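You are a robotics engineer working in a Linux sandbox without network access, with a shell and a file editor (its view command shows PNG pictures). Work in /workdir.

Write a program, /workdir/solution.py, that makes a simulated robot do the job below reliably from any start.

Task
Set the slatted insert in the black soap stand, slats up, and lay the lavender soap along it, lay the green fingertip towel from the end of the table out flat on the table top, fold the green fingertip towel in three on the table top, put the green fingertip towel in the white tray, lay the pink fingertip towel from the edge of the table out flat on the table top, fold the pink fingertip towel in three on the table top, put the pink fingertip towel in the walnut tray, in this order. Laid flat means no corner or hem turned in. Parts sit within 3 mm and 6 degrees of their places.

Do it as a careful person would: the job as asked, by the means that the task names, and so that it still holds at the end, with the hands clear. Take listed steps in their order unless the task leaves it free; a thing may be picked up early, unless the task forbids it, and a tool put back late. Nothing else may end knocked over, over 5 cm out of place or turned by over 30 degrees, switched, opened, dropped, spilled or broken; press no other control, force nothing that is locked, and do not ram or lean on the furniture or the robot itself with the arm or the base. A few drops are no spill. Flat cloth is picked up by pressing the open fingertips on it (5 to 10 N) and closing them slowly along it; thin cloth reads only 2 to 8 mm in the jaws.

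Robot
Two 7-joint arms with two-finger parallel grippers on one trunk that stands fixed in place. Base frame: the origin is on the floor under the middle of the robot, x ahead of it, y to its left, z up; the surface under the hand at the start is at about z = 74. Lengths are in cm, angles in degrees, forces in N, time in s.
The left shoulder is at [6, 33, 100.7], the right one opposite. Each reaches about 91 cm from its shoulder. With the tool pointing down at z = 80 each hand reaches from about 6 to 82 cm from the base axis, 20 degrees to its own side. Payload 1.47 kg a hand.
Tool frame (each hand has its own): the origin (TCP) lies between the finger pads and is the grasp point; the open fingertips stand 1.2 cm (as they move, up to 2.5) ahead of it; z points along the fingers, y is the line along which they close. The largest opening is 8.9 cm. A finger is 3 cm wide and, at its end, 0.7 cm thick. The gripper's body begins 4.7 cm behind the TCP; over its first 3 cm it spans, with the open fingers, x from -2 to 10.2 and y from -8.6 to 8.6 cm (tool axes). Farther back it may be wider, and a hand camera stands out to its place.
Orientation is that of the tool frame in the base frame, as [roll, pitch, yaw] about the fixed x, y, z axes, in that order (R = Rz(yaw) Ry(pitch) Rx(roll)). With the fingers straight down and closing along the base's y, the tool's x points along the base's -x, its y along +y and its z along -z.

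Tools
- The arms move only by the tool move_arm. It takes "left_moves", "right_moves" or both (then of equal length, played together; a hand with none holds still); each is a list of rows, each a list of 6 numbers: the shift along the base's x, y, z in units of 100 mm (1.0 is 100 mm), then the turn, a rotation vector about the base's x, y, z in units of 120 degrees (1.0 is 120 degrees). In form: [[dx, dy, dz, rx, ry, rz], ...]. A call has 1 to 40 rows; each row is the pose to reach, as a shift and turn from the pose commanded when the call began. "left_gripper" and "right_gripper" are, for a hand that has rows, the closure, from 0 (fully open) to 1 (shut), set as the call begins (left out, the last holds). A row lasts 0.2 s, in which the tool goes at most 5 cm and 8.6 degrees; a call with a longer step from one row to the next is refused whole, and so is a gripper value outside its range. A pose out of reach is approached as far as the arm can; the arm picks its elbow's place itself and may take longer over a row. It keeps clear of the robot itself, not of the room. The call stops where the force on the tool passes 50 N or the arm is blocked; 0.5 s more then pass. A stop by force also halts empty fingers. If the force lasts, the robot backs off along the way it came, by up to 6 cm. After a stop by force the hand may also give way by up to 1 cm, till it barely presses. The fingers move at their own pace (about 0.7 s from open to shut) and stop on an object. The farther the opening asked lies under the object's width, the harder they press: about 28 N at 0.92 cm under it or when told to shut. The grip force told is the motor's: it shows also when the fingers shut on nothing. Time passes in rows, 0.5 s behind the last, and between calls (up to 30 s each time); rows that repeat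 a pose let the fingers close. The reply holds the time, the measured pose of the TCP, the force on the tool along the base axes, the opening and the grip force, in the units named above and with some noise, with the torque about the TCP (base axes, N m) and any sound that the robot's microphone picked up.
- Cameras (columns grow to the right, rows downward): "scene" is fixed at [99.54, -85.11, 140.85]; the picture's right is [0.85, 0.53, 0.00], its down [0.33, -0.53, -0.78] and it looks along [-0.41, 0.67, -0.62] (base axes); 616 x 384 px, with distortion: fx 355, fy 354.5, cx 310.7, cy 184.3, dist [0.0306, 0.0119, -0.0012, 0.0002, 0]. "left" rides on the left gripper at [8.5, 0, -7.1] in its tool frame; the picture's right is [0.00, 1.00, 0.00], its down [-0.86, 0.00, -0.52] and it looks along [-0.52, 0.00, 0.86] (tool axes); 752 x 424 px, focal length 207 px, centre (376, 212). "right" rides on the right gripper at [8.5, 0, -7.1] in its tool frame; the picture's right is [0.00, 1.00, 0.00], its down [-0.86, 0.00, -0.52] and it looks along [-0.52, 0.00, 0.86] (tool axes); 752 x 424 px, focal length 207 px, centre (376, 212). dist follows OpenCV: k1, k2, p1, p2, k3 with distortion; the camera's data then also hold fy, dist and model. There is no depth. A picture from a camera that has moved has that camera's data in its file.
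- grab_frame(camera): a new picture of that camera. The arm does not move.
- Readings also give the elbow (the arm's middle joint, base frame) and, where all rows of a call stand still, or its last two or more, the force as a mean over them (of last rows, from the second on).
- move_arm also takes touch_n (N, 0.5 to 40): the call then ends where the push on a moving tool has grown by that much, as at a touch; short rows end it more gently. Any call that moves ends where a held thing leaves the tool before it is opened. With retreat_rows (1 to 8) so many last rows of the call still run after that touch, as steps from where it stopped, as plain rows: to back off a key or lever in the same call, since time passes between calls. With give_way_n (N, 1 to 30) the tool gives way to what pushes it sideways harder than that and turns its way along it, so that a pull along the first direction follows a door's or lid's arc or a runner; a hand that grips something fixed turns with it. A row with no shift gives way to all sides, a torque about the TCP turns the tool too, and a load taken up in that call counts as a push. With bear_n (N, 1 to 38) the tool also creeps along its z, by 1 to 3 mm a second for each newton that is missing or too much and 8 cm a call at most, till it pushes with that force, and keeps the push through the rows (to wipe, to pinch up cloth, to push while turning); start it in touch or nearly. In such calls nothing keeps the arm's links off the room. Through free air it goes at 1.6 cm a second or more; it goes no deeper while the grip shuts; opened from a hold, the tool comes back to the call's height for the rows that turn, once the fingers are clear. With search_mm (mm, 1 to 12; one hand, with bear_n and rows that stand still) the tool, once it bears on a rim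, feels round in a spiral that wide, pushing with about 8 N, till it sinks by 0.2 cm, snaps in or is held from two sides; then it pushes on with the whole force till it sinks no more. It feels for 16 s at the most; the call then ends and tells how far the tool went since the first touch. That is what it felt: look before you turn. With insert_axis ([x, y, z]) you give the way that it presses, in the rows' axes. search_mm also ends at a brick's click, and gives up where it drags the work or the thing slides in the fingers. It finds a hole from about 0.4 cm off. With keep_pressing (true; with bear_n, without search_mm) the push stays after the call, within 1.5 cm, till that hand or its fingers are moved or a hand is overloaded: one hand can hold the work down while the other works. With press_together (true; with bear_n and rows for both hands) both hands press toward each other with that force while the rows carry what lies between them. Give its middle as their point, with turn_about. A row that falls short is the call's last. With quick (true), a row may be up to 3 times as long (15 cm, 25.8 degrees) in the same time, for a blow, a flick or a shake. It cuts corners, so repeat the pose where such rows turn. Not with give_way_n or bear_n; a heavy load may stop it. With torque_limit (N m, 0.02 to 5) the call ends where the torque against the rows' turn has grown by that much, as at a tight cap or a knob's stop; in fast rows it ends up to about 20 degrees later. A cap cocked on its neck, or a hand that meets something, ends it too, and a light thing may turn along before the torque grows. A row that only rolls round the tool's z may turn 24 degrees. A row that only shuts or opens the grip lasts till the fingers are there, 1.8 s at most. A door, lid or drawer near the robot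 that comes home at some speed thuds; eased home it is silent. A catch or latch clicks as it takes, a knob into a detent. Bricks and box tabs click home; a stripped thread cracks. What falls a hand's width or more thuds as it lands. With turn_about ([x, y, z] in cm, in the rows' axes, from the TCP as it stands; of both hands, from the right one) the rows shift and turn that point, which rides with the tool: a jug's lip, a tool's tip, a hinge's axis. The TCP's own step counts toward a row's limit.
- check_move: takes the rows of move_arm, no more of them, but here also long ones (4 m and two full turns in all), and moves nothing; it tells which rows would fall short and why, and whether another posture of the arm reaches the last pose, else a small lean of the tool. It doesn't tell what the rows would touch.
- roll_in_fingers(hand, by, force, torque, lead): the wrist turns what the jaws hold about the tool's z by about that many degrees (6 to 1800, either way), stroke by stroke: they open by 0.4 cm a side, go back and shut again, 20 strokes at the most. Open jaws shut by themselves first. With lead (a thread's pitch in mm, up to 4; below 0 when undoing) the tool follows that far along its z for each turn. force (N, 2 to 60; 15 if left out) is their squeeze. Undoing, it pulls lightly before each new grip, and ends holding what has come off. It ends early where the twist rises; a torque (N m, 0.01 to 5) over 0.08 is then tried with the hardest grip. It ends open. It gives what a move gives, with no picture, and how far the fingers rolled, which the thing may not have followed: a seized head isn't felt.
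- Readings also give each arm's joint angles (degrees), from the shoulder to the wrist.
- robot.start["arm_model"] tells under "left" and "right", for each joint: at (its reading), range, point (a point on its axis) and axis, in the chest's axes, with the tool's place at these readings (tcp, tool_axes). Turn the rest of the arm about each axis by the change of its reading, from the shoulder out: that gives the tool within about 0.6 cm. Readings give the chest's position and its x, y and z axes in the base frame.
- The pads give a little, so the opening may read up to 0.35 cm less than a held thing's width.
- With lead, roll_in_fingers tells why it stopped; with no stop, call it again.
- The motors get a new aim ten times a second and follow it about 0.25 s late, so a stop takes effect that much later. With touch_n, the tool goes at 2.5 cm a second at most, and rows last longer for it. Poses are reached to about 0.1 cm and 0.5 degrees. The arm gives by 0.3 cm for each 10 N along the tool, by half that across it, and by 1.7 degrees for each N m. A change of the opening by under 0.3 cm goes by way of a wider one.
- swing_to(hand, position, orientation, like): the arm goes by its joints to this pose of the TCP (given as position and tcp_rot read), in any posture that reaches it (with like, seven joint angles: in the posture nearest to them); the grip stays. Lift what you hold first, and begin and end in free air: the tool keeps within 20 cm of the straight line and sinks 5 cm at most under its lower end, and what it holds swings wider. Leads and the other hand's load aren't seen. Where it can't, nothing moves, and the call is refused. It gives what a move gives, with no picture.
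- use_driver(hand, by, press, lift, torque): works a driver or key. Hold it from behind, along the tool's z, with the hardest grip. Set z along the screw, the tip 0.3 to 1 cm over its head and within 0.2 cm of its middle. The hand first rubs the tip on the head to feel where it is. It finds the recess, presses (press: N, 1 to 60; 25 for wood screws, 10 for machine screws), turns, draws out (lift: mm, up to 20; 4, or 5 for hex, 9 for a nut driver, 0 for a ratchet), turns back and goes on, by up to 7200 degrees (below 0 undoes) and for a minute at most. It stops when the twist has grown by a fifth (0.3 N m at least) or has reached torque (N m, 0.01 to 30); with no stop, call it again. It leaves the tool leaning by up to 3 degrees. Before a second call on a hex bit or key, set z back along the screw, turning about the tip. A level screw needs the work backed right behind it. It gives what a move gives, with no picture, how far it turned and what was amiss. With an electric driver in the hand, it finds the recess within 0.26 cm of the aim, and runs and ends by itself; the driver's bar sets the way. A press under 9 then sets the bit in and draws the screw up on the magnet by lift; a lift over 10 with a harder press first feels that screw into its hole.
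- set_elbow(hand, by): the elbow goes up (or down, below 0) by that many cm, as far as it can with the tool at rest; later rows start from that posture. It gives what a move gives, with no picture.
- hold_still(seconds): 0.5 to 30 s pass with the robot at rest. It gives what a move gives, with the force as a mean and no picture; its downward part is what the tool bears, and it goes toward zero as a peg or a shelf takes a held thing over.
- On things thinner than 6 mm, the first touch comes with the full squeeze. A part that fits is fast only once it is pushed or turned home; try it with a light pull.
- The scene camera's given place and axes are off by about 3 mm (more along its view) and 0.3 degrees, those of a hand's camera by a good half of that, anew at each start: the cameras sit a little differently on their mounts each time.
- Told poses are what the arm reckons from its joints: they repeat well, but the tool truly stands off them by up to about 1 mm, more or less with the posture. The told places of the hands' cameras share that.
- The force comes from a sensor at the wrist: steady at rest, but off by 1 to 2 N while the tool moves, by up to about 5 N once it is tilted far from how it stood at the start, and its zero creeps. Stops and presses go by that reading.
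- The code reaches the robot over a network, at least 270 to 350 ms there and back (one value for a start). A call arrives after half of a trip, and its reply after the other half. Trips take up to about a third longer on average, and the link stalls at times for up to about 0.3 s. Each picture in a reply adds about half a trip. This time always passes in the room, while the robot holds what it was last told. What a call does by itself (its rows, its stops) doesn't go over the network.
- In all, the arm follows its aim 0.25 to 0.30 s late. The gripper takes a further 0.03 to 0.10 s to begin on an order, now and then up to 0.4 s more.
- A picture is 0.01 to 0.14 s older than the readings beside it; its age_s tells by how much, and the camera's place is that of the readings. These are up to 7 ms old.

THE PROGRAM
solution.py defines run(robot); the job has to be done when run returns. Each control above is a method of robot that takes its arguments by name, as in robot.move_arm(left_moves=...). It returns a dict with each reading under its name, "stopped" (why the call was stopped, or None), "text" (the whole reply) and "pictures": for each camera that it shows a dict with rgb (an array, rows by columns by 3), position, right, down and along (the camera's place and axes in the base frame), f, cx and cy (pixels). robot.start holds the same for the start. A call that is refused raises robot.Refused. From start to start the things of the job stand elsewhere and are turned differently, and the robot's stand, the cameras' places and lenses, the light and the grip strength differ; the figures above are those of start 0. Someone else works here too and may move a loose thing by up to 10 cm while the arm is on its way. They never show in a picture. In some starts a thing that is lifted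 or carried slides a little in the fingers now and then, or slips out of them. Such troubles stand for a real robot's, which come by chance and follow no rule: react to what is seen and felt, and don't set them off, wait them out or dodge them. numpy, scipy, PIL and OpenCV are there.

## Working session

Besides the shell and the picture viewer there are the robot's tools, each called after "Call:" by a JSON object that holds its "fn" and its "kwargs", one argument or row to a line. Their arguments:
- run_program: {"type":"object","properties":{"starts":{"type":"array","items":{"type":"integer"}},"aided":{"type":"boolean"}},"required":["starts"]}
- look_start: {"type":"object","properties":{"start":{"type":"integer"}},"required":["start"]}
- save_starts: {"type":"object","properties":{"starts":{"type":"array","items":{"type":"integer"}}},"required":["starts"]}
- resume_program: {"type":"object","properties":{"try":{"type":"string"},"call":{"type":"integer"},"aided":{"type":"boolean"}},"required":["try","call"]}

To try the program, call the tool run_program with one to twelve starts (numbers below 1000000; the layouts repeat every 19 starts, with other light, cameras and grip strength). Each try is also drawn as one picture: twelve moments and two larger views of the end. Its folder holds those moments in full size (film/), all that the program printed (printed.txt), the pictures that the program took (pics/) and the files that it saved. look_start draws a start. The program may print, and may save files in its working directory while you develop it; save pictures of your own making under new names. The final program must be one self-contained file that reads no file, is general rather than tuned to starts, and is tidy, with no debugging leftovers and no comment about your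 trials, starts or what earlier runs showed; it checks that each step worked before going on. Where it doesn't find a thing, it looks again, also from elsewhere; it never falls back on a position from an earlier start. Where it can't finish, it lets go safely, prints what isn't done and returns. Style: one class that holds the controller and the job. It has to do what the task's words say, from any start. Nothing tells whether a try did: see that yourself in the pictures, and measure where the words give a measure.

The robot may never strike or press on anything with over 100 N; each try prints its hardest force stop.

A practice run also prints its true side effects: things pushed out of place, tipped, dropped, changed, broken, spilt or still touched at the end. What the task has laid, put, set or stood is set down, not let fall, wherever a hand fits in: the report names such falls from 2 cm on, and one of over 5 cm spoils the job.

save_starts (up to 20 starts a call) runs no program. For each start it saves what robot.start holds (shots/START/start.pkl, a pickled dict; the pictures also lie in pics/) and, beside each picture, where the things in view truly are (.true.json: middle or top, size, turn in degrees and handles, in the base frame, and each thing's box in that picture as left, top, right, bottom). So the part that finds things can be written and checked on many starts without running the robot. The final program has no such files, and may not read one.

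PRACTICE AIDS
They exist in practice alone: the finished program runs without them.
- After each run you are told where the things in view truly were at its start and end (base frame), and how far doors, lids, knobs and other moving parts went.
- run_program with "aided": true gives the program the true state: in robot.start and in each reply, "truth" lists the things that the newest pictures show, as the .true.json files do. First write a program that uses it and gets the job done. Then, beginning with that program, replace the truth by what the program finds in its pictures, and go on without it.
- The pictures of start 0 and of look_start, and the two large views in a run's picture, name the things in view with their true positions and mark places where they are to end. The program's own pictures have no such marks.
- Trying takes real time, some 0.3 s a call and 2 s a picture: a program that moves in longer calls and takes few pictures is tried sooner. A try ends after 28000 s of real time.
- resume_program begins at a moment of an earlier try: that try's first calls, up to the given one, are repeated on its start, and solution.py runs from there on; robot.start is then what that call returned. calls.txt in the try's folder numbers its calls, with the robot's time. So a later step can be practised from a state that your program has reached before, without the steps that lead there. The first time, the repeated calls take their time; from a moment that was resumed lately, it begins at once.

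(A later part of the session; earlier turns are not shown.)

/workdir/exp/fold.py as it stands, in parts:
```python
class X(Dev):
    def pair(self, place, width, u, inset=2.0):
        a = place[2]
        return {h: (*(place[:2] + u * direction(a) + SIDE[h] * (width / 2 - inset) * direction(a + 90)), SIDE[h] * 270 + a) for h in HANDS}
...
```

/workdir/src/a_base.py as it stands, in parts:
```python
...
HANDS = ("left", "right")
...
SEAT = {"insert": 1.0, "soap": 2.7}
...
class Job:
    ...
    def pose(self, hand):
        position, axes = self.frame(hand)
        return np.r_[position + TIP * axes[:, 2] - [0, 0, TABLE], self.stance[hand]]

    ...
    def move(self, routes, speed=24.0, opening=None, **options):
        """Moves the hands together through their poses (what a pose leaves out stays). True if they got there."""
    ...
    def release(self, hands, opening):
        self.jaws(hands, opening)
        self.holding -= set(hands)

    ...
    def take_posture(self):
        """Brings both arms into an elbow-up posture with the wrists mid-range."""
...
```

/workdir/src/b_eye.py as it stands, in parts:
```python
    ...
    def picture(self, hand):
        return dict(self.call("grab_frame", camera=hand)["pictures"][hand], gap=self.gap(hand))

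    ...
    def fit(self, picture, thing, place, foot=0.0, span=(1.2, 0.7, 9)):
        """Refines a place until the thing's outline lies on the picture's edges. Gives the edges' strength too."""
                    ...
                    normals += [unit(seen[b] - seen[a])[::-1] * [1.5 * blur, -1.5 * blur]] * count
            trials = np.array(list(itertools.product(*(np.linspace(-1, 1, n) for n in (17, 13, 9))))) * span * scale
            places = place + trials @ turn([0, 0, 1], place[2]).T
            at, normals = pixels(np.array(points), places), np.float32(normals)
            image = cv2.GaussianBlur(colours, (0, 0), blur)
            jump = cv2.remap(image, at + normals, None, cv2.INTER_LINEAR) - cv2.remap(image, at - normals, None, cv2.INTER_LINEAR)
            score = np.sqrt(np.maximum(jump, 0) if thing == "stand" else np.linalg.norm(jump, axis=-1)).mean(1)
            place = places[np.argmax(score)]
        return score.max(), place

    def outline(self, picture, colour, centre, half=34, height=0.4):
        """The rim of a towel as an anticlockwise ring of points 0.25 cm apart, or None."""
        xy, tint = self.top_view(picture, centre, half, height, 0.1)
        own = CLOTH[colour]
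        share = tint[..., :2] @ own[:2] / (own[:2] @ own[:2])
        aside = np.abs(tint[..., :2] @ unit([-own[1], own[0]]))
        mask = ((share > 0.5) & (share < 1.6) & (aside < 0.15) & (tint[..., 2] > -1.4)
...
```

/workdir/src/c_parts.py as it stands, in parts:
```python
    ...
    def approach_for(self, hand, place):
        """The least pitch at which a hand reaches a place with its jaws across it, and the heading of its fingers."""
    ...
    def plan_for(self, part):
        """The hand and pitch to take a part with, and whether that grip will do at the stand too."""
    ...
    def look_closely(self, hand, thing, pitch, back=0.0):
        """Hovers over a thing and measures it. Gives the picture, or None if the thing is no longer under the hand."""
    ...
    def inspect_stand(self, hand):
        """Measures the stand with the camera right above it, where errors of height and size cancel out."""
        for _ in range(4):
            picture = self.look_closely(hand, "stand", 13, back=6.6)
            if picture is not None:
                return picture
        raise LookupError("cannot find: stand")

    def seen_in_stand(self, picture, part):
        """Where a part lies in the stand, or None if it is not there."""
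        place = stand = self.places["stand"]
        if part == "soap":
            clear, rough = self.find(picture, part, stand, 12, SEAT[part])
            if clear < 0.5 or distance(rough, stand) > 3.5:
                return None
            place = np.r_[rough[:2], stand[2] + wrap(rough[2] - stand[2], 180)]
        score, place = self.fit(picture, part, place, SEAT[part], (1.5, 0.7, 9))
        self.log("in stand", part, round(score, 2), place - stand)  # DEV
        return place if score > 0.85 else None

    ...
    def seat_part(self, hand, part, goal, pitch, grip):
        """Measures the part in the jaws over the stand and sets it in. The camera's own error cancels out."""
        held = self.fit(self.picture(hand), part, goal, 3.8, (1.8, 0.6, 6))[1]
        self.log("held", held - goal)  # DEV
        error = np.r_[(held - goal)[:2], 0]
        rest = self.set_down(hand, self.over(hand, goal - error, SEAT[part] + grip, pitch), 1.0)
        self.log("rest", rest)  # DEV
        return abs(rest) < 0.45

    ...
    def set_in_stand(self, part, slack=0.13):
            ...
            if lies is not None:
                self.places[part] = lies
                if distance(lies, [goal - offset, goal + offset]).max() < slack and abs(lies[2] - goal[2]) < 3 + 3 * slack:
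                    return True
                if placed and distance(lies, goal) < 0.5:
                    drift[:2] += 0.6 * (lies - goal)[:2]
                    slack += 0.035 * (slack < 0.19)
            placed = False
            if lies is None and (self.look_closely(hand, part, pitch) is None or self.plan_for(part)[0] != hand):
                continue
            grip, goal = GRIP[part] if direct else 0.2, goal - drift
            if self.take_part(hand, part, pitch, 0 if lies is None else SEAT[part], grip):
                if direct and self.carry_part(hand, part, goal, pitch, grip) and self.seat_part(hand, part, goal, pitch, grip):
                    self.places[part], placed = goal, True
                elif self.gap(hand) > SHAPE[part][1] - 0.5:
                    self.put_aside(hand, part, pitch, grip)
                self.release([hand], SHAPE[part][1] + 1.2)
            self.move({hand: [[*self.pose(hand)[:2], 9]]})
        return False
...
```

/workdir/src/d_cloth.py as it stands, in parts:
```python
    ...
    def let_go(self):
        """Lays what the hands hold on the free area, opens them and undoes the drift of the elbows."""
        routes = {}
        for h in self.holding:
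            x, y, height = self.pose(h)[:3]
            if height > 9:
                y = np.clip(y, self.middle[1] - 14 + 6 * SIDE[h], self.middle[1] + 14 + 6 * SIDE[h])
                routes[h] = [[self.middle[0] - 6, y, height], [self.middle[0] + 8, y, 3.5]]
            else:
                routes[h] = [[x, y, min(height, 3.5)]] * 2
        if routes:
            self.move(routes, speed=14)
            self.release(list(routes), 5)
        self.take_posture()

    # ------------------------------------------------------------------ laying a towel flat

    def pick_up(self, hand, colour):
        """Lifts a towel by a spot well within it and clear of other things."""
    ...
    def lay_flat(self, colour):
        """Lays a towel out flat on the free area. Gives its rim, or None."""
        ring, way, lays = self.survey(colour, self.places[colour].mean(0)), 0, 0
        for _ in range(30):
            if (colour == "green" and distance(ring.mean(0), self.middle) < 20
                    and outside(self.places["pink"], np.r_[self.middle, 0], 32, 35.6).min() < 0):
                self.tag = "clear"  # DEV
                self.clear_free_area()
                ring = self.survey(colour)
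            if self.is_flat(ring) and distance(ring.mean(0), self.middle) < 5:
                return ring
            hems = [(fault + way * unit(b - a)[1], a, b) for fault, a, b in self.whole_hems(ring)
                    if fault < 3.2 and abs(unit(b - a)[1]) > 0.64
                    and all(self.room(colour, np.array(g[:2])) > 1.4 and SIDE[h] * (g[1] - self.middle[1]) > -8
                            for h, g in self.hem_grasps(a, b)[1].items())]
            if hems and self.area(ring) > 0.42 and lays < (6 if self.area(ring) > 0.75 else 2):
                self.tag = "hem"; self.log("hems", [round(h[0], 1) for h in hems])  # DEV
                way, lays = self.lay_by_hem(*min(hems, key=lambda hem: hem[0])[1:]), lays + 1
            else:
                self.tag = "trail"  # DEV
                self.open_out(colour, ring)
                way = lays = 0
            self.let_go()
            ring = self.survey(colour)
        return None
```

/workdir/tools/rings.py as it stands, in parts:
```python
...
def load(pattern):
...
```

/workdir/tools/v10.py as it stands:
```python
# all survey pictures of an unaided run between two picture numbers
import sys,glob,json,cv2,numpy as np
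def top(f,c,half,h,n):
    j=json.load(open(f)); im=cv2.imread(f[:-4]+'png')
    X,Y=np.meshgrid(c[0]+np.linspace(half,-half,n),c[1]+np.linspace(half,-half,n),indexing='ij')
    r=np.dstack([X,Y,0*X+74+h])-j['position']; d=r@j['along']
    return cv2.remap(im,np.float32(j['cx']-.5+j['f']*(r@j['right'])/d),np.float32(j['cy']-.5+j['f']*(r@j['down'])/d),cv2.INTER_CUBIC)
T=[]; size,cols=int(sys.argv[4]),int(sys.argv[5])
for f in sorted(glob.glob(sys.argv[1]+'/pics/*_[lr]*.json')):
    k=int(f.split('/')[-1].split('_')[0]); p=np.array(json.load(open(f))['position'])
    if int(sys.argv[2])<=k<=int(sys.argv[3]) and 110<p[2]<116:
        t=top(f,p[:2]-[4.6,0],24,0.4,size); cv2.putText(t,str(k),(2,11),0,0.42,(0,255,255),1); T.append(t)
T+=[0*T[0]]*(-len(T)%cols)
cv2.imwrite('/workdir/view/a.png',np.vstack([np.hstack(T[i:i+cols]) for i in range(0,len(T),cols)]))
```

View /workdir/view/a.png

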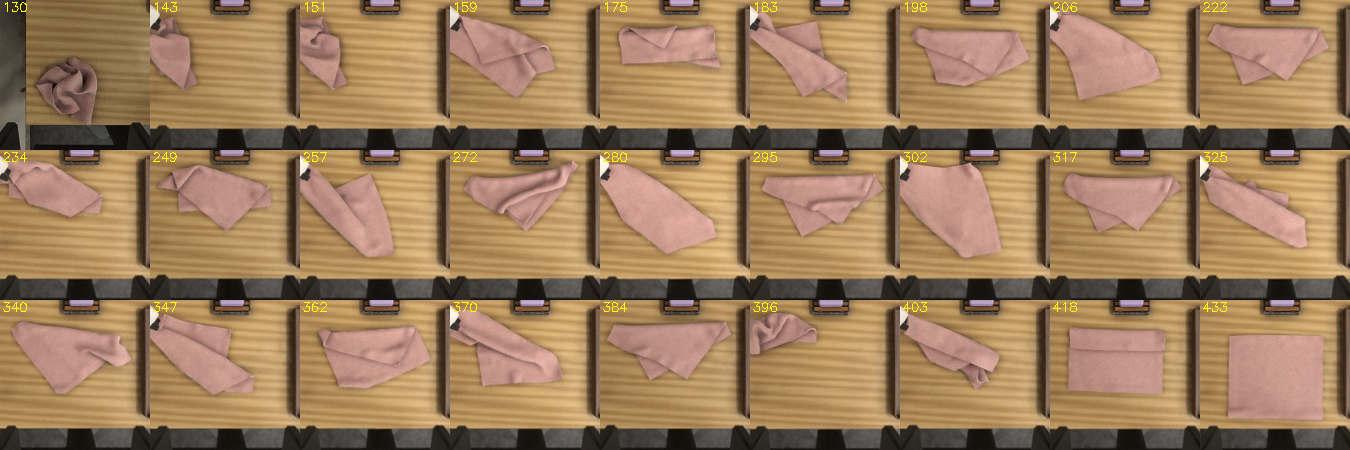

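```bash
cd /workdir && python3 - <<'EOF'
import re
def sub(f,a,b):
    s=open(f).read(); assert s.count(a)==1,(f,a,s.count(a)); open(f,'w').write(s.replace(a,b))
sub('src/b_eye.py','''        return score.max(), place

''','''        return score.max(), place

    def measure(self, picture, thing, place, foot=0.0, span=(0.8, 0.4, 4)):
        """A thing's place with its height fitted too, since the camera sits a little off its told place."""
        fits = [self.fit(picture, thing, place, foot + rise, span) for rise in np.arange(-0.6, 0.95, 0.15)]
        return max(fits, key=lambda pair: pair[0])[1]

''')
sub('src/c_parts.py','''            if picture is not None:
                return picture
''','''            if picture is not None:
                self.places["stand"] = self.measure(picture, "stand", self.places["stand"])
                return picture
''')
sub('src/c_parts.py','return place if score > 0.85 else None','return self.measure(picture, part, place, SEAT[part]) if score > 0.85 else None')
sub('src/c_parts.py','held = self.fit(self.picture(hand), part, goal, 3.8, (1.8, 0.6, 6))[1]','held = self.measure(self.picture(hand), part, goal, 3.8, (1.8, 0.6, 6))')
sub('src/d_cloth.py','''            self.release(list(routes), 5)
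        self.take_posture()
''','''            self.release(list(routes), 5)
        low = {h: [[*self.pose(h)[:2], 5]] for h in HANDS if self.pose(h)[2] < 4}
        if low:
            self.move(low, speed=6)
        self.take_posture()
''')
sub('src/d_cloth.py','"""Lays what the hands hold on the free area, opens them and undoes the drift of the elbows."""','"""Lays what the hands hold on the free area, opens them, lifts them gently and undoes the drift of the elbows."""')
sub('src/d_cloth.py','for _ in range(30):','for _ in range(45):')
s=open('src/a_base.py').read(); print(repr(s[-80:])); print(repr(open('src/b_eye.py').read()[:80]))
EOF
sed -n '/def look_closely/,/def slide_nearer/p' src/c_parts.py
```

```text
' 0, 73, 16])\n                self.stance[h] = np.array([SIDE[h] * 180.0, 0, 0])\n'
'    # ------------------------------------------------------------------ seeing\n'
    def look_closely(self, hand, thing, pitch, back=0.0):
        """Hovers over a thing and measures it. Gives the picture, or None if the thing is no longer under the hand."""
        expected = self.places[thing]
        pose = self.over(hand, expected, 9, pitch)
        self.travel({hand: [*(pose[:2] + back * direction(pose[3])), *pose[2:]]}, JAWS)
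        picture = self.picture(hand)
        score, place = self.fit(picture, thing, expected)
        self.log("close", thing, round(score, 2), place, expected)  # DEV
        if thing != "stand" or score < 0.8:
            clear, rough = self.find(picture, thing, expected, 20)
            self.log("rough", thing, round(clear, 2), rough)  # DEV
            if clear < 0.4:
                self.look_around(thing)
                return None
            score, place = max((score, place), self.fit(picture, thing, rough), key=lambda pair: pair[0])
        self.places[thing] = place
        return picture if distance(place, expected) < 2 and abs(wrap(place[2] - expected[2], 180)) < 15 else None

    def inspect_stand(self, hand):
        """Measures the stand with the camera right above it, where errors of height and size cancel out."""
        for _ in range(4):
            picture = self.look_closely(hand, "stand", 13, back=6.6)
            if picture is not None:
                self.places["stand"] = self.measure(picture, "stand", self.places["stand"])
                return picture
        raise LookupError("cannot find: stand")

    def seen_in_stand(self, picture, part):
        """Where a part lies in the stand, or None if it is not there."""
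        place = stand = self.places["stand"]
        if part == "soap":
            clear, rough = self.find(picture, part, stand, 12, SEAT[part])
            if clear < 0.5 or distance(rough, stand) > 3.5:
                return None
            place = np.r_[rough[:2], stand[2] + wrap(rough[2] - stand[2], 180)]
        score, place = self.fit(picture, part, place, SEAT[part], (1.5, 0.7, 9))
        self.log("in stand", part, round(score, 2), place - stand)  # DEV
        return self.measure(picture, part, place, SEAT[part]) if score > 0.85 else None

    def slide_nearer(self, hand, part):
```

```bash
cd /workdir && echo >> src/a_base.py && sed -i 's/"""Measures the stand with the camera right above it, where errors of height and size cancel out."""/"""Measures the stand with the camera right above it, where errors of height and size matter least."""/' src/c_parts.py && python3 tools/build.py final && cp solution.py final_v4.py && diff final_v3.py final_v4.py; grep -n -B2 -A1 '# -----' solution.py | grep -v '^--$' | cut -c1-60 | head -40; python3 -m pyflakes solution.py 2>/dev/null
```

```text
228a229
> 
353a355,359
>     def measure(self, picture, thing, place, foot=0.0, span=(0.8, 0.4, 4)):
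>         """A thing's place with its height fitted too, since the camera sits a little off its told place."""
>         fits = [self.fit(picture, thing, place, foot + rise, span) for rise in np.arange(-0.6, 0.95, 0.15)]
>         return max(fits, key=lambda pair: pair[0])[1]
> 
451c457
<         """Measures the stand with the camera right above it, where errors of height and size cancel out."""
---
>         """Measures the stand with the camera right above it, where errors of height and size matter least."""
454a461
>                 self.places["stand"] = self.measure(picture, "stand", self.places["stand"])
467c474
<         return place if score > 0.85 else None
---
>         return self.measure(picture, part, place, SEAT[part]) if score > 0.85 else None
507c514
<         held = self.fit(self.picture(hand), part, goal, 3.8, (1.8, 0.6, 6))[1]
---
>         held = self.measure(self.picture(hand), part, goal, 3.8, (1.8, 0.6, 6))
670c677
<         """Lays what the hands hold on the free area, opens them and undoes the drift of the elbows."""
---
>         """Lays what the hands hold on the free area, opens them, lifts them gently and undoes the drift of the elbows."""
681a689,691
>         low = {h: [[*self.pose(h)[:2], 5]] for h in HANDS if self.pose(h)[2] < 4}
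>         if low:
>             self.move(low, speed=6)
777c787
<         for _ in range(30):
---
>         for _ in range(45):
83-        self.shading = None    # x, y and brightness of p
84-
85:    # ---------------------------------------------------
86-
228-                self.stance[h] = np.array([SIDE[h] * 180
229-
230:    # --------------------------------------------------
231-
410-        self.middle = np.array([self.bounds[0] + 17.5, r
411-
412:    # --------------------------------------------------
413-
567-        return any(self.set_in_stand("insert") and self.
568-
569:    # --------------------------------------------------
570-
624-        return whole and bulge < 0.85 and self.area(ring
625-
626:    # --------------------------------------------------
627-
692-        self.take_posture()
693-
694:    # --------------------------------------------------
695-
805-        return None
806-
807:    # --------------------------------------------------
808-
```

Call:
{"fn": "run_program", "kwargs": {
  "starts": [247,248,249,250,251,252,253,254,255,256,257,258]
}}

```text
start 247: the program ran to its end; ended at 265 s after 97 calls; force stops 0; side effects: none; picture: runs/046_start247/film.png
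truly, at the start (base frame, cm): slatted insert middle [81.0, 1.1, 74.8], turned 19.0 degrees; lavender soap middle [64.5, -19.9, 75.1], turned -33.0 degrees; fingertip towel middle [63.7, 25.4, 76.5], its own corners [[68.5, 24.6, 74.3], [63.5, 16.5, 74.3], [56.8, 17.4, 74.3], [71.7, 29.7, 74.3]], 23% lying open; table top top [70.0, -30.5, 74.0], turned -90.0 degrees; tray white top [54.7, -52.9, 74.6], turned -2.0 degrees; fingertip towel middle [40.0, 23.2, 76.0], its own corners [[43.3, 30.8, 74.3], [49.0, 22.9, 74.3], [28.0, 18.2, 74.3], [41.1, 28.5, 76.7]], 34% lying open; tray walnut top [48.0, -33.2, 74.6], turned 2.0 degrees; walnut tray middle [48.0, -33.2, 75.3], turned 2.0 degrees; soap stand middle [67.0, -8.5, 74.9], turned -90.0 degrees
truly, at the end (base frame, cm): slatted insert middle [73.8, 2.0, 74.8], turned 21.0 degrees; lavender soap middle [64.5, -19.9, 75.1], turned -33.0 degrees; fingertip towel middle [63.7, 25.4, 76.5], its own corners [[68.5, 24.6, 74.3], [63.5, 16.5, 74.3], [56.8, 17.4, 74.3], [71.7, 29.7, 74.3]], 23% lying open; table top top [70.0, -30.5, 74.0], turned -90.0 degrees; tray white top [54.7, -52.9, 74.6], turned -2.0 degrees; fingertip towel middle [40.0, 23.2, 76.0], its own corners [[43.3, 30.8, 74.3], [49.0, 22.9, 74.3], [28.0, 18.2, 74.3], [41.1, 28.5, 76.7]], 34% lying open; tray walnut top [48.0, -33.2, 74.6], turned 2.0 degrees; walnut tray middle [48.0, -33.2, 75.3], turned 2.0 degrees; soap stand middle [67.0, -8.5, 74.9], turned -90.0 degrees; white tray middle [54.7, -52.9, 75.3], turned -2.0 degrees
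Not done: set the insert in the stand and lay the soap on it
Not done: lay out, fold and put away the green towel
Not done: lay out, fold and put away the pink towel
Not done: leave the soap in its place

start 248: the program ran to its end; ended at 958 s after 402 calls; force stops 0; side effects: none; picture: runs/046_start248/film.png
truly, at the start (base frame, cm): slatted insert middle [58.0, -18.4, 74.8], turned 95.0 degrees; lavender soap middle [72.3, 10.1, 75.1], turned 106.0 degrees; fingertip towel middle [63.7, 25.4, 76.5], its own corners [[68.5, 24.6, 74.3], [63.5, 16.5, 74.3], [56.8, 17.4, 74.3], [71.7, 29.7, 74.3]], 23% lying open; table top top [70.0, -30.5, 74.0], turned -90.0 degrees; tray white top [52.0, -53.9, 74.6], turned 0.0 degrees; fingertip towel middle [40.0, 23.2, 76.0], its own corners [[43.3, 30.8, 74.3], [49.0, 22.9, 74.3], [28.0, 18.2, 74.3], [41.1, 28.5, 76.7]], 34% lying open; tray walnut top [49.9, -34.3, 74.6], turned -5.0 degrees; walnut tray middle [49.9, -34.3, 75.3], turned -5.0 degrees; soap stand middle [67.0, -8.5, 74.9], turned -90.0 degrees
truly, at the end (base frame, cm): slatted insert middle [67.0, -8.4, 75.8], turned 90.0 degrees; lavender soap middle [67.1, -8.5, 77.8], turned -90.0 degrees; fingertip towel middle [51.8, -54.1, 75.5], its own corners [[37.3, -58.9, 74.9], [66.5, -58.6, 75.1], [65.9, -49.4, 76.4], [37.0, -51.5, 76.8]], 37% lying open; table top top [70.0, -30.5, 74.0], turned -90.0 degrees; tray white top [52.0, -53.9, 74.6], turned 0.0 degrees; fingertip towel middle [50.9, -34.6, 75.6], its own corners [[65.1, -29.6, 74.9], [35.5, -29.9, 74.9], [37.2, -40.1, 77.4], [66.0, -38.6, 76.6]], 39% lying open; tray walnut top [49.9, -34.3, 74.6], turned -5.0 degrees; walnut tray middle [49.9, -34.3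, 75.3], turned -5.0 degrees; soap stand middle [67.0, -8.5, 74.9], turned -90.0 degrees; white tray middle [52.0, -53.9, 75.3], turned 0.0 degrees

start 249: the program ran to its end; ended at 601 s after 230 calls; force stops 0; side effects: none; picture: runs/046_start249/film.png
truly, at the start (base frame, cm): slatted insert middle [55.8, 15.3, 74.8], turned 2.0 degrees; lavender soap middle [61.6, -9.9, 75.1], turned 27.0 degrees; fingertip towel middle [63.7, 35.3, 76.6], its own corners [[68.6, 34.6, 74.3], [63.5, 26.5, 74.3], [57.0, 27.3, 74.3], [71.7, 39.7, 74.3]], 23% lying open; table top top [70.0, -20.5, 74.0], turned -90.0 degrees; tray white top [51.9, -42.3, 74.6], turned -2.0 degrees; fingertip towel middle [45.8, 35.6, 75.8], its own corners [[48.6, 43.1, 74.3], [54.6, 33.4, 74.2], [33.9, 33.1, 74.3], [46.8, 40.4, 77.2]], 37% lying open; tray walnut top [50.4, -24.0, 74.6], turned -5.0 degrees; white tray middle [51.9, -42.3, 75.3], turned -2.0 degrees; walnut tray middle [50.4, -24.0, 75.3], turned -5.0 degrees
truly, at the end (base frame, cm): slatted insert middle [66.9, 1.6, 75.8], turned -90.0 degrees; lavender soap middle [67.0, 1.6, 77.8], turned 90.0 degrees; fingertip towel middle [50.6, -42.5, 75.5], its own corners [[64.6, -38.8, 76.8], [36.3, -39.4, 76.3], [35.4, -44.6, 74.9], [64.4, -47.7, 74.9]], 36% lying open; table top top [70.0, -20.5, 74.0], turned -90.0 degrees; tray white top [51.9, -42.3, 74.6], turned -2.0 degrees; fingertip towel middle [50.9, -24.1, 75.6], its own corners [[64.9, -29.1, 76.6], [36.7, -26.2, 77.2], [35.9, -20.1, 74.9], [65.3, -20.7, 74.9]], 34% lying open; tray walnut top [50.4, -24.0, 74.6], turned -5.0 degrees; walnut tray middle [50.4, -24.0, 75.3], turned -5.0 degrees; white tray middle [51.9,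 -42.3, 75.3], turned -2.0 degrees; soap stand middle [67.0, 1.5, 74.9], turned -90.0 degrees

start 250: the program ran to its end; ended at 597 s after 245 calls; force stops 0; side effects: none; picture: runs/046_start250/film.png
truly, at the start (base frame, cm): slatted insert middle [79.4, 11.5, 74.8], turned 10.0 degrees; lavender soap middle [70.8, -9.5, 75.1], turned 151.0 degrees; fingertip towel middle [58.7, 30.3, 76.5], its own corners [[63.6, 29.5, 74.3], [58.5, 21.4, 74.3], [51.8, 22.4, 74.3], [66.7, 34.6, 74.3]], 23% lying open; table top top [65.0, -25.5, 74.0], turned -90.0 degrees; tray white top [49.1, -48.5, 74.6], turned -5.0 degrees; fingertip towel middle [35.0, 28.2, 76.0], its own corners [[38.3, 35.8, 74.3], [44.0, 27.9, 74.3], [23.0, 23.2, 74.3], [36.1, 33.4, 76.7]], 34% lying open; tray walnut top [44.9, -28.6, 74.6], turned 1.0 degrees; walnut tray middle [44.9, -28.6, 75.3], turned 1.0 degrees; soap stand middle [62.0, -3.5, 74.9], turned -90.0 degrees
truly, at the end (base frame, cm): slatted insert middle [62.0, -3.4, 75.8], turned 90.0 degrees; lavender soap middle [62.0, -3.5, 77.8], turned -90.0 degrees; fingertip towel middle [49.5, -49.4, 75.6], its own corners [[34.0, -50.9, 74.9], [63.1, -55.1, 74.9], [63.2, -45.6, 76.5], [35.1, -46.0, 76.5]], 36% lying open; table top top [65.0, -25.5, 74.0], turned -90.0 degrees; tray white top [49.1, -48.5, 74.6], turned -5.0 degrees; fingertip towel middle [46.1, -28.5, 75.6], its own corners [[60.4, -32.7, 76.6], [32.3, -33.0, 77.5], [30.4, -25.4, 74.9], [60.0, -23.0, 74.9]], 36% lying open; tray walnut top [44.9, -28.6, 74.6], turned 1.0 degrees; walnut tray middle [44.9, -28.6, 75.3], turned 1.0 degrees; soap stand middle [62.0, -3.5, 74.9], turned -90.0 degrees; white tray middle [49.1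, -48.5, 75.3], turned -5.0 degrees

start 251: the program ran to its end; ended at 608 s after 245 calls; force stops 0; side effects: none; picture: runs/046_start251/film.png
truly, at the start (base frame, cm): slatted insert middle [50.8, 7.8, 74.8], turned 95.0 degrees; lavender soap middle [73.0, -6.9, 75.1], turned 41.0 degrees; fingertip towel middle [58.7, 30.4, 76.5], its own corners [[63.5, 29.6, 74.3], [58.5, 21.5, 74.3], [51.8, 22.4, 74.3], [66.7, 34.7, 74.3]], 23% lying open; table top top [65.0, -25.5, 74.0], turned -90.0 degrees; tray white top [44.0, -47.4, 74.6], turned 5.0 degrees; fingertip towel middle [35.0, 28.2, 76.0], its own corners [[38.3, 35.8, 74.3], [44.0, 27.9, 74.3], [23.0, 23.2, 74.3], [36.1, 33.5, 76.7]], 34% lying open; tray walnut top [42.4, -28.3, 74.6], turned 3.0 degrees; walnut tray middle [42.4, -28.3, 75.3], turned 3.0 degrees; soap stand middle [62.0, -3.5, 74.9], turned -90.0 degrees; white tray middle [44.0, -47.4, 75.3], turned 5.0 degrees
truly, at the end (base frame, cm): slatted insert middle [62.0, -3.6, 75.8], turned 90.0 degrees; lavender soap middle [62.0, -3.5, 77.8], turned 90.0 degrees; fingertip towel middle [44.2, -47.8, 75.6], its own corners [[57.9, -50.7, 74.9], [55.9, -42.5, 76.9], [31.1, -44.3, 76.6], [32.0, -54.4, 74.9]], 35% lying open; table top top [65.0, -25.5, 74.0], turned -90.0 degrees; tray white top [44.0, -47.4, 74.6], turned 5.0 degrees; fingertip towel middle [42.8, -28.0, 75.6], its own corners [[27.2, -26.5, 74.9], [56.4, -22.4, 74.9], [57.2, -31.5, 76.2], [28.7, -31.7, 76.8]], 35% lying open; tray walnut top [42.4, -28.3, 74.6], turned 3.0 degrees; walnut tray middle [42.4, -28.3, 75.3], turned 3.0 degrees; white tray middle [44.0, -47.4, 75.3], turned 5.0 degrees; soap stand middle [62.0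, -3.5, 74.9], turned -90.0 degrees

start 252: the program ran to its end; ended at 853 s after 347 calls; force stops 0; side effects: none; picture: runs/046_start252/film.png
truly, at the start (base frame, cm): slatted insert middle [61.6, 18.2, 74.8], turned -45.0 degrees; lavender soap middle [76.0, 10.2, 75.1], turned 77.0 degrees; fingertip towel middle [63.7, 35.3, 76.5], its own corners [[68.6, 34.5, 74.3], [63.5, 26.4, 74.3], [56.8, 27.4, 74.3], [71.7, 39.6, 74.3]], 23% lying open; table top top [70.0, -20.5, 74.0], turned -90.0 degrees; tray white top [52.7, -42.6, 74.6], turned 3.0 degrees; fingertip towel middle [40.0, 33.2, 76.0], its own corners [[43.3, 40.8, 74.3], [49.0, 32.9, 74.3], [28.0, 28.2, 74.3], [41.1, 38.4, 76.7]], 34% lying open; tray walnut top [50.4, -22.9, 74.6], turned 7.0 degrees; walnut tray middle [50.4, -22.9, 75.3], turned 7.0 degrees; soap stand middle [67.0, 1.5, 74.9], turned -90.0 degrees; white tray middle [52.7, -42.6, 75.3], turned 3.0 degrees
truly, at the end (base frame, cm): slatted insert middle [67.1, 1.4, 75.8], turned -90.0 degrees; lavender soap middle [67.0, 1.5, 77.8], turned -90.0 degrees; fingertip towel middle [51.8, -42.4, 75.6], its own corners [[37.2, -39.1, 76.4], [65.7, -37.9, 76.5], [66.0, -46.8, 74.9], [36.7, -46.4, 74.9]], 34% lying open; table top top [70.0, -20.5, 74.0], turned -90.0 degrees; tray white top [52.7, -42.6, 74.6], turned 3.0 degrees; fingertip towel middle [51.1, -21.9, 75.6], its own corners [[35.3, -20.5, 74.9], [64.2, -15.8, 74.9], [64.5, -26.1, 76.4], [37.4, -26.8, 76.7]], 35% lying open; tray walnut top [50.4, -22.9, 74.6], turned 7.0 degrees; walnut tray middle [50.4, -22.9, 75.3], turned 7.0 degrees; white tray middle [52.7, -42.6, 75.3], turned 3.0 degrees; soap stand middle [67.0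, 1.5, 74.9], turned -90.0 degrees

start 253: the program ran to its end; ended at 580 s after 230 calls; force stops 0; side effects: none; picture: runs/046_start253/film.png
truly, at the start (base frame, cm): slatted insert middle [58.6, 11.9, 74.8], turned -173.0 degrees; lavender soap middle [60.3, -15.9, 75.1], turned 179.0 degrees; fingertip towel middle [58.7, 30.4, 76.5], its own corners [[63.5, 29.6, 74.3], [58.5, 21.5, 74.3], [51.8, 22.4, 74.3], [66.7, 34.7, 74.3]], 23% lying open; table top top [65.0, -25.5, 74.0], turned -90.0 degrees; tray white top [47.8, -47.3, 74.6], turned 1.0 degrees; fingertip towel middle [40.1, 32.0, 75.9], its own corners [[41.8, 39.4, 74.3], [49.5, 31.0, 74.3], [27.6, 28.3, 74.3], [40.6, 37.1, 77.5]], 35% lying open; tray walnut top [44.8, -29.6, 74.6], turned -2.0 degrees; walnut tray middle [44.8, -29.6, 75.3], turned -2.0 degrees; soap stand middle [62.0, -3.5, 74.9], turned -90.0 degrees
truly, at the end (base frame, cm): slatted insert middle [62.0, -3.4, 75.8], turned 90.0 degrees; lavender soap middle [62.0, -3.5, 77.8], turned -90.0 degrees; fingertip towel middle [48.6, -47.1, 75.6], its own corners [[34.6, -42.8, 75.2], [36.0, -51.1, 77.6], [61.4, -51.9, 76.5], [61.0, -41.9, 74.9]], 35% lying open; table top top [65.0, -25.5, 74.0], turned -90.0 degrees; tray white top [47.8, -47.3, 74.6], turned 1.0 degrees; fingertip towel middle [45.3, -29.6, 75.6], its own corners [[57.3, -24.1, 74.9], [58.2, -34.4, 76.9], [32.9, -33.4, 77.4], [31.1, -25.8, 74.9]], 35% lying open; tray walnut top [44.8, -29.6, 74.6], turned -2.0 degrees; walnut tray middle [44.8, -29.6, 75.3], turned -2.0 degrees; white tray middle [47.8, -47.3, 75.3], turned 1.0 degrees; soap stand middle [62.0, -3.5, 74.9], turned -90.0 degrees

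start 254: the program ran to its end; ended at 655 s after 250 calls; force stops 0; side effects: none; picture: runs/046_start254/film.png
truly, at the start (base frame, cm): slatted insert middle [79.6, 5.3, 74.8], turned 53.0 degrees; lavender soap middle [57.4, 2.7, 75.1], turned -6.0 degrees; fingertip towel middle [63.7, 35.4, 76.5], its own corners [[68.5, 34.6, 74.3], [63.5, 26.5, 74.3], [56.8, 27.4, 74.3], [71.7, 39.7, 74.3]], 23% lying open; table top top [70.0, -20.5, 74.0], turned -90.0 degrees; tray white top [47.1, -42.2, 74.6], turned 4.0 degrees; fingertip towel middle [40.0, 33.2, 76.0], its own corners [[43.3, 40.8, 74.3], [49.0, 32.9, 74.3], [28.0, 28.2, 74.3], [41.1, 38.5, 76.7]], 34% lying open; tray walnut top [49.6, -22.2, 74.6], turned -2.0 degrees; walnut tray middle [49.6, -22.2, 75.3], turned -2.0 degrees; soap stand middle [67.0, 1.5, 74.9], turned -90.0 degrees; white tray middle [47.1, -42.2, 75.3], turned 4.0 degrees
truly, at the end (base frame, cm): slatted insert middle [67.1, 1.5, 75.8], turned -90.0 degrees; lavender soap middle [67.0, 1.6, 77.8], turned -90.0 degrees; fingertip towel middle [46.8, -41.7, 75.6], its own corners [[60.5, -46.7, 74.9], [31.1, -44.2, 74.9], [32.6, -38.0, 76.9], [61.2, -37.3, 76.6]], 35% lying open; table top top [70.0, -20.5, 74.0], turned -90.0 degrees; tray white top [47.1, -42.2, 74.6], turned 4.0 degrees; fingertip towel middle [51.0, -22.2, 75.5], its own corners [[37.0, -18.2, 74.9], [37.7, -25.0, 76.7], [64.1, -27.0, 76.5], [63.7, -17.3, 74.9]], 36% lying open; tray walnut top [49.6, -22.2, 74.6], turned -2.0 degrees; walnut tray middle [49.6, -22.2, 75.3], turned -2.0 degrees; white tray middle [47.1, -42.2, 75.3], turned 4.0 degrees; soap stand middle [67.0, 1.5, 74.9], turned -90.0 degrees

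start 255: the program ran to its end; ended at 753 s after 299 calls; force stops 0; side effects: none; picture: runs/046_start255/film.png
truly, at the start (base frame, cm): slatted insert middle [81.8, 9.1, 74.8], turned -71.0 degrees; lavender soap middle [60.2, 12.8, 75.1], turned 88.0 degrees; fingertip towel middle [63.7, 35.3, 76.5], its own corners [[68.6, 34.5, 74.3], [63.5, 26.4, 74.3], [56.8, 27.4, 74.3], [71.7, 39.6, 74.3]], 23% lying open; table top top [70.0, -20.5, 74.0], turned -90.0 degrees; tray white top [53.1, -43.8, 74.6], turned 0.0 degrees; fingertip towel middle [44.6, 33.1, 75.9], its own corners [[48.2, 40.7, 74.3], [54.2, 32.7, 74.3], [32.6, 30.2, 74.3], [41.7, 46.8, 74.3]], 40% lying open; tray walnut top [51.0, -23.2, 74.6], turned -6.0 degrees; walnut tray middle [51.0, -23.2, 75.3], turned -6.0 degrees; soap stand middle [67.0, 1.5, 74.9], turned -90.0 degrees
truly, at the end (base frame, cm): slatted insert middle [67.0, 1.5, 75.8], turned -90.0 degrees; lavender soap middle [67.0, 1.6, 77.8], turned 89.0 degrees; fingertip towel middle [51.8, -43.9, 75.5], its own corners [[37.2, -48.5, 74.9], [66.4, -48.4, 75.1], [66.0, -40.0, 76.3], [36.9, -41.3, 76.7]], 36% lying open; table top top [70.0, -20.5, 74.0], turned -90.0 degrees; tray white top [53.1, -43.8, 74.6], turned 0.0 degrees; fingertip towel middle [51.9, -23.4, 75.6], its own corners [[63.5, -29.7, 76.2], [65.3, -20.3, 75.1], [39.5, -16.5, 74.9], [38.8, -25.9, 76.8]], 34% lying open; tray walnut top [51.0, -23.2, 74.6], turned -6.0 degrees; walnut tray middle [51.0, -23.2, 75.3], turned -6.0 degrees; white tray middle [53.1, -43.8, 75.3], turned 0.0 degrees; soap stand middle [67.0, 1.5, 74.9], turned -90.0 degrees

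start 256: the program ran to its end; ended at 581 s after 234 calls; force stops 0; side effects: none; picture: runs/046_start256/film.png
truly, at the start (base frame, cm): slatted insert middle [63.8, 15.3, 74.8], turned -13.0 degrees; lavender soap middle [71.7, -13.3, 75.1], turned 40.0 degrees; fingertip towel middle [63.7, 35.3, 76.5], its own corners [[68.6, 34.5, 74.3], [63.5, 26.4, 74.3], [56.8, 27.4, 74.3], [71.7, 39.6, 74.3]], 23% lying open; table top top [70.0, -20.5, 74.0], turned -90.0 degrees; tray white top [51.9, -44.0, 74.6], turned 1.0 degrees; fingertip towel middle [40.0, 33.2, 76.0], its own corners [[43.3, 40.8, 74.3], [49.0, 32.9, 74.3], [28.0, 28.2, 74.3], [41.1, 38.4, 76.7]], 34% lying open; tray walnut top [48.5, -25.0, 74.6], turned 0.0 degrees; white tray middle [51.9, -44.0, 75.3], turned 1.0 degrees
truly, at the end (base frame, cm): slatted insert middle [67.0, 1.5, 75.8], turned -90.0 degrees; lavender soap middle [67.0, 1.4, 77.8], turned 90.0 degrees; fingertip towel middle [51.2, -44.3, 75.5], its own corners [[65.3, -39.3, 76.6], [36.4, -42.6, 76.7], [36.0, -47.8, 74.9], [65.5, -48.4, 75.0]], 37% lying open; table top top [70.0, -20.5, 74.0], turned -90.0 degrees; tray white top [51.9, -44.0, 74.6], turned 1.0 degrees; fingertip towel middle [49.1, -25.4, 75.5], its own corners [[61.6, -19.7, 74.9], [62.9, -28.9, 76.0], [36.9, -31.4, 76.2], [35.0, -20.7, 74.9]], 37% lying open; tray walnut top [48.5, -25.0, 74.6], turned 0.0 degrees; walnut tray middle [48.5, -25.0, 75.3], turned 0.0 degrees; white tray middle [51.9, -44.0, 75.3], turned 1.0 degrees; soap stand middle [67.0, 1.5, 74.9], turned -90.0 degrees

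start 257: the program ran to its end; ended at 700 s after 295 calls; force stops 0; side effects: none; picture: runs/046_start257/film.png
truly, at the start (base frame, cm): slatted insert middle [79.4, 6.1, 74.8], turned -123.0 degrees; lavender soap middle [63.7, -19.5, 75.1], turned 12.0 degrees; fingertip towel middle [63.7, 25.4, 76.5], its own corners [[68.5, 24.6, 74.3], [63.5, 16.5, 74.3], [56.8, 17.4, 74.3], [71.7, 29.7, 74.3]], 23% lying open; table top top [70.0, -30.5, 74.0], turned -90.0 degrees; tray white top [53.6, -52.1, 74.6], turned 0.0 degrees; fingertip towel middle [40.0, 23.2, 76.0], its own corners [[43.3, 30.8, 74.3], [49.0, 22.9, 74.3], [28.0, 18.2, 74.3], [41.1, 28.5, 76.7]], 34% lying open; tray walnut top [46.4, -34.8, 74.6], turned -1.0 degrees; white tray middle [53.6, -52.1, 75.3], turned 0.0 degrees; blue pyjama top middle [67.4, -84.9, 76.9], its own corners (two of the hem, then the upper outer ends) [[72.2, -86.9, 74.2], [65.7, -86.4, 74.1], [58.9, -87.0, 74.1], [73.9, -81.2, 74.1]], the middle of its top edge [61.9, -83.5, 76.2], 20% lying open
truly, at the end (base frame, cm): slatted insert middle [67.0, -8.5, 75.8], turned -90.0 degrees; lavender soap middle [67.0, -8.6, 77.8], turned 90.0 degrees; fingertip towel middle [53.1, -52.0, 75.5], its own corners [[38.4, -56.0, 74.9], [67.6, -56.5, 75.4], [67.4, -47.5, 76.3], [38.4, -49.3, 76.7]], 35% lying open; table top top [70.0, -30.5, 74.0], turned -90.0 degrees; tray white top [53.6, -52.1, 74.6], turned 0.0 degrees; fingertip towel middle [47.2, -34.5, 75.6], its own corners [[32.0, -31.8, 74.9], [61.1, -29.8, 74.9], [60.7, -38.8, 76.5], [32.6, -36.8, 76.4]], 35% lying open; tray walnut top [46.4, -34.8, 74.6], turned -1.0 degrees; walnut tray middle [46.4, -34.8, 75.3],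 turned -1.0 degrees; soap stand middle [67.0, -8.5, 74.9], turned -90.0 degrees; white tray middle [53.6, -52.1, 75.3], turned 0.0 degrees

start 258: the program ran to its end; ended at 1459 s after 565 calls; force stops 0; side effects: none; picture: runs/046_start258/film.png
truly, at the start (base frame, cm): slatted insert middle [52.8, 18.9, 74.8], turned 79.0 degrees; lavender soap middle [52.6, -2.9, 75.1], turned -159.0 degrees; fingertip towel middle [58.7, 40.4, 76.5], its own corners [[63.5, 39.6, 74.3], [58.5, 31.5, 74.3], [51.8, 32.4, 74.3], [66.7, 44.7, 74.3]], 23% lying open; table top top [65.0, -15.5, 74.0], turned -90.0 degrees; tray white top [48.6, -38.6, 74.6], turned -2.0 degrees; fingertip towel middle [35.0, 38.2, 76.0], its own corners [[38.3, 45.8, 74.3], [44.0, 37.9, 74.3], [23.0, 33.2, 74.3], [36.1, 43.5, 76.7]], 34% lying open; tray walnut top [45.7, -18.3, 74.6], turned 2.0 degrees; walnut tray middle [45.7, -18.3, 75.3], turned 2.0 degrees; soap stand middle [62.0, 6.5, 74.9], turned -90.0 degrees; white tray middle [48.6, -38.6, 75.3], turned -2.0 degrees
truly, at the end (base frame, cm): slatted insert middle [62.0, 6.5, 75.8], turned 90.0 degrees; lavender soap middle [62.0, 6.6, 77.8], turned -90.0 degrees; fingertip towel middle [48.8, -38.7, 75.6], its own corners [[60.3, -44.8, 74.9], [61.9, -34.3, 76.8], [36.5, -34.3, 77.2], [34.2, -40.4, 75.5]], 36% lying open; table top top [65.0, -15.5, 74.0], turned -90.0 degrees; tray white top [48.6, -38.6, 74.6], turned -2.0 degrees; fingertip towel middle [47.1, -18.4, 75.6], its own corners [[33.7, -23.5, 77.4], [61.3, -21.7, 77.2], [60.3, -12.5, 74.9], [31.3, -16.0, 74.9]], 35% lying open; tray walnut top [45.7, -18.3, 74.6], turned 2.0 degrees; walnut tray middle [45.7, -18.3, 75.3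], turned 2.0 degrees; white tray middle [48.6, -38.6, 75.3], turned -2.0 degrees; soap stand middle [62.0, 6.5, 74.9], turned -90.0 degrees
```

```bash
cd /workdir && ls runs/046_start247/pics | grep png | tr '\n' ' '; sed -n 1,34p runs/046_start247/calls.txt | tr '\n' ';'; python3 - <<'EOF'
import cv2,glob,numpy as np,json
fs=sorted(glob.glob('/workdir/runs/046_start247/pics/*_[lr]*.png'))[2:14]
T=[]
for f in fs:
    t=cv2.resize(cv2.imread(f)[:380,126:626],(330,251),interpolation=cv2.INTER_AREA); cv2.putText(t,f.split('/')[-1][:5]+str(np.round(json.load(open(f[:-3]+'json'))['position'])),(2,14),0,0.5,(0,255,255),1); T.append(t)
cv2.imwrite('/workdir/view/a.png',np.vstack([np.hstack(T[i:i+4]) for i in range(0,12,4)]))
EOF
```

```text
000_left.png 000_right.png 000_scene.png 005_left.png 006_right.png 009_right.png 017_right.png 020_left.png 023_right.png 026_left.png 029_right.png 033_left.png 036_right.png 039_left.png 042_right.png 045_left.png 048_right.png 051_left.png 054_right.png 057_left.png 059_right.png 062_left.png 065_right.png 067_left.png 070_right.png 072_left.png 075_right.png 077_left.png 080_right.png 082_left.png 085_right.png 087_left.png 090_right.png 092_left.png 095_right.png 097_left.png 100_right.png 102_left.png 105_right.png 107_left.png 109_right.png 112_left.png 114_right.png 116_left.png 119_right.png 121_left.png 123_right.png 1 4.3 s swing_to;2 8.4 s swing_to;3 10.5 s move_arm;4 10.8 s grab_frame;5 11.3 s grab_frame;6 25.5 s move_arm;7 25.8 s grab_frame;8 28.2 s move_arm;9 30.2 s move_arm;10 31.9 s move_arm;11 33.8 s move_arm;12 35.1 s move_arm;13 36.6 s move_arm;14 37.0 s grab_frame;15 42.0 s move_arm;16 42.3 s grab_frame;17 47.2 s move_arm;18 47.6 s grab_frame;19 52.3 s move_arm;20 52.6 s grab_frame;21 57.6 s move_arm;22 57.9 s grab_frame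;23 62.9 s move_arm;24 63.3 s grab_frame;25 68.2 s move_arm;26 68.6 s grab_frame;27 73.5 s move_arm;28 73.8 s grab_frame;29 78.9 s move_arm;30 79.2 s grab_frame;31 84.2 s move_arm;32 84.5 s grab_frame;33 89.3 s move_arm;34 89.6 s grab_frame;
```

View /workdir/view/a.png

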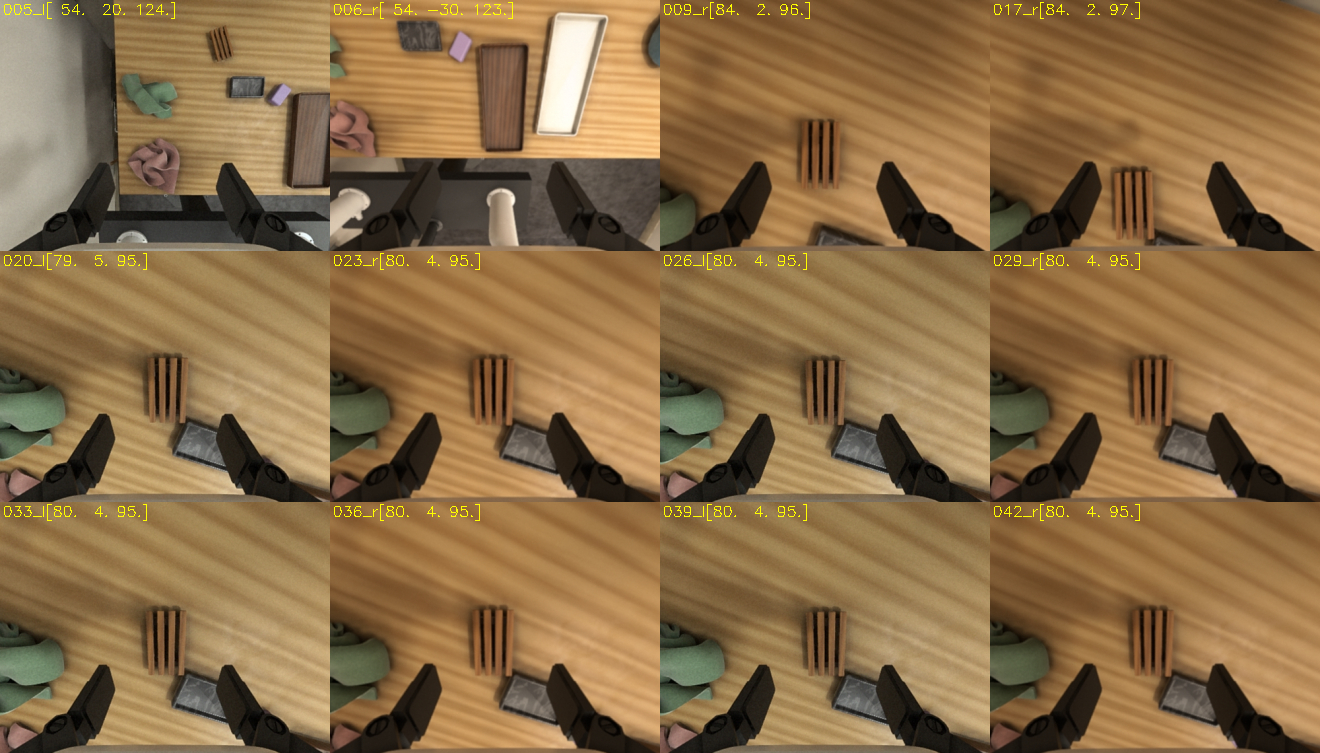

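```bash
cd /workdir && python3 - <<'EOF'
def sub(f,a,b):
    s=open(f).read(); assert s.count(a)==1,(f,a,s.count(a)); open(f,'w').write(s.replace(a,b))
sub('src/c_parts.py','''            if lies is None and (self.look_closely(hand, part, pitch) is None or self.plan_for(part)[0] != hand):
''','''            if lies is None and (self.look_closely(hand, part, pitch) is None
                                 or self.approach_for(hand, self.places[part])[0] > pitch + 2):
''')
EOF
python3 tools/v9.py 'runs/046_*' flat 130 11 && cp view/a.png view/b1.png && python3 tools/v9.py 'runs/046_*' tray 190 13 && cp view/a.png view/b2.png && python3 - <<'EOF'
import cv2,numpy as np
a,b=cv2.imread('/workdir/view/b1.png'),cv2.imread('/workdir/view/b2.png'); w=max(a.shape[1],b.shape[1])
cv2.imwrite('/workdir/view/b.png',np.vstack([np.pad(i,((0,0),(0,w-i.shape[1]),(0,0))) for i in (a,b)]))
EOF
python3 tools/v10.py runs/046_start258 50 900 120 12
```

```text
22
26
```

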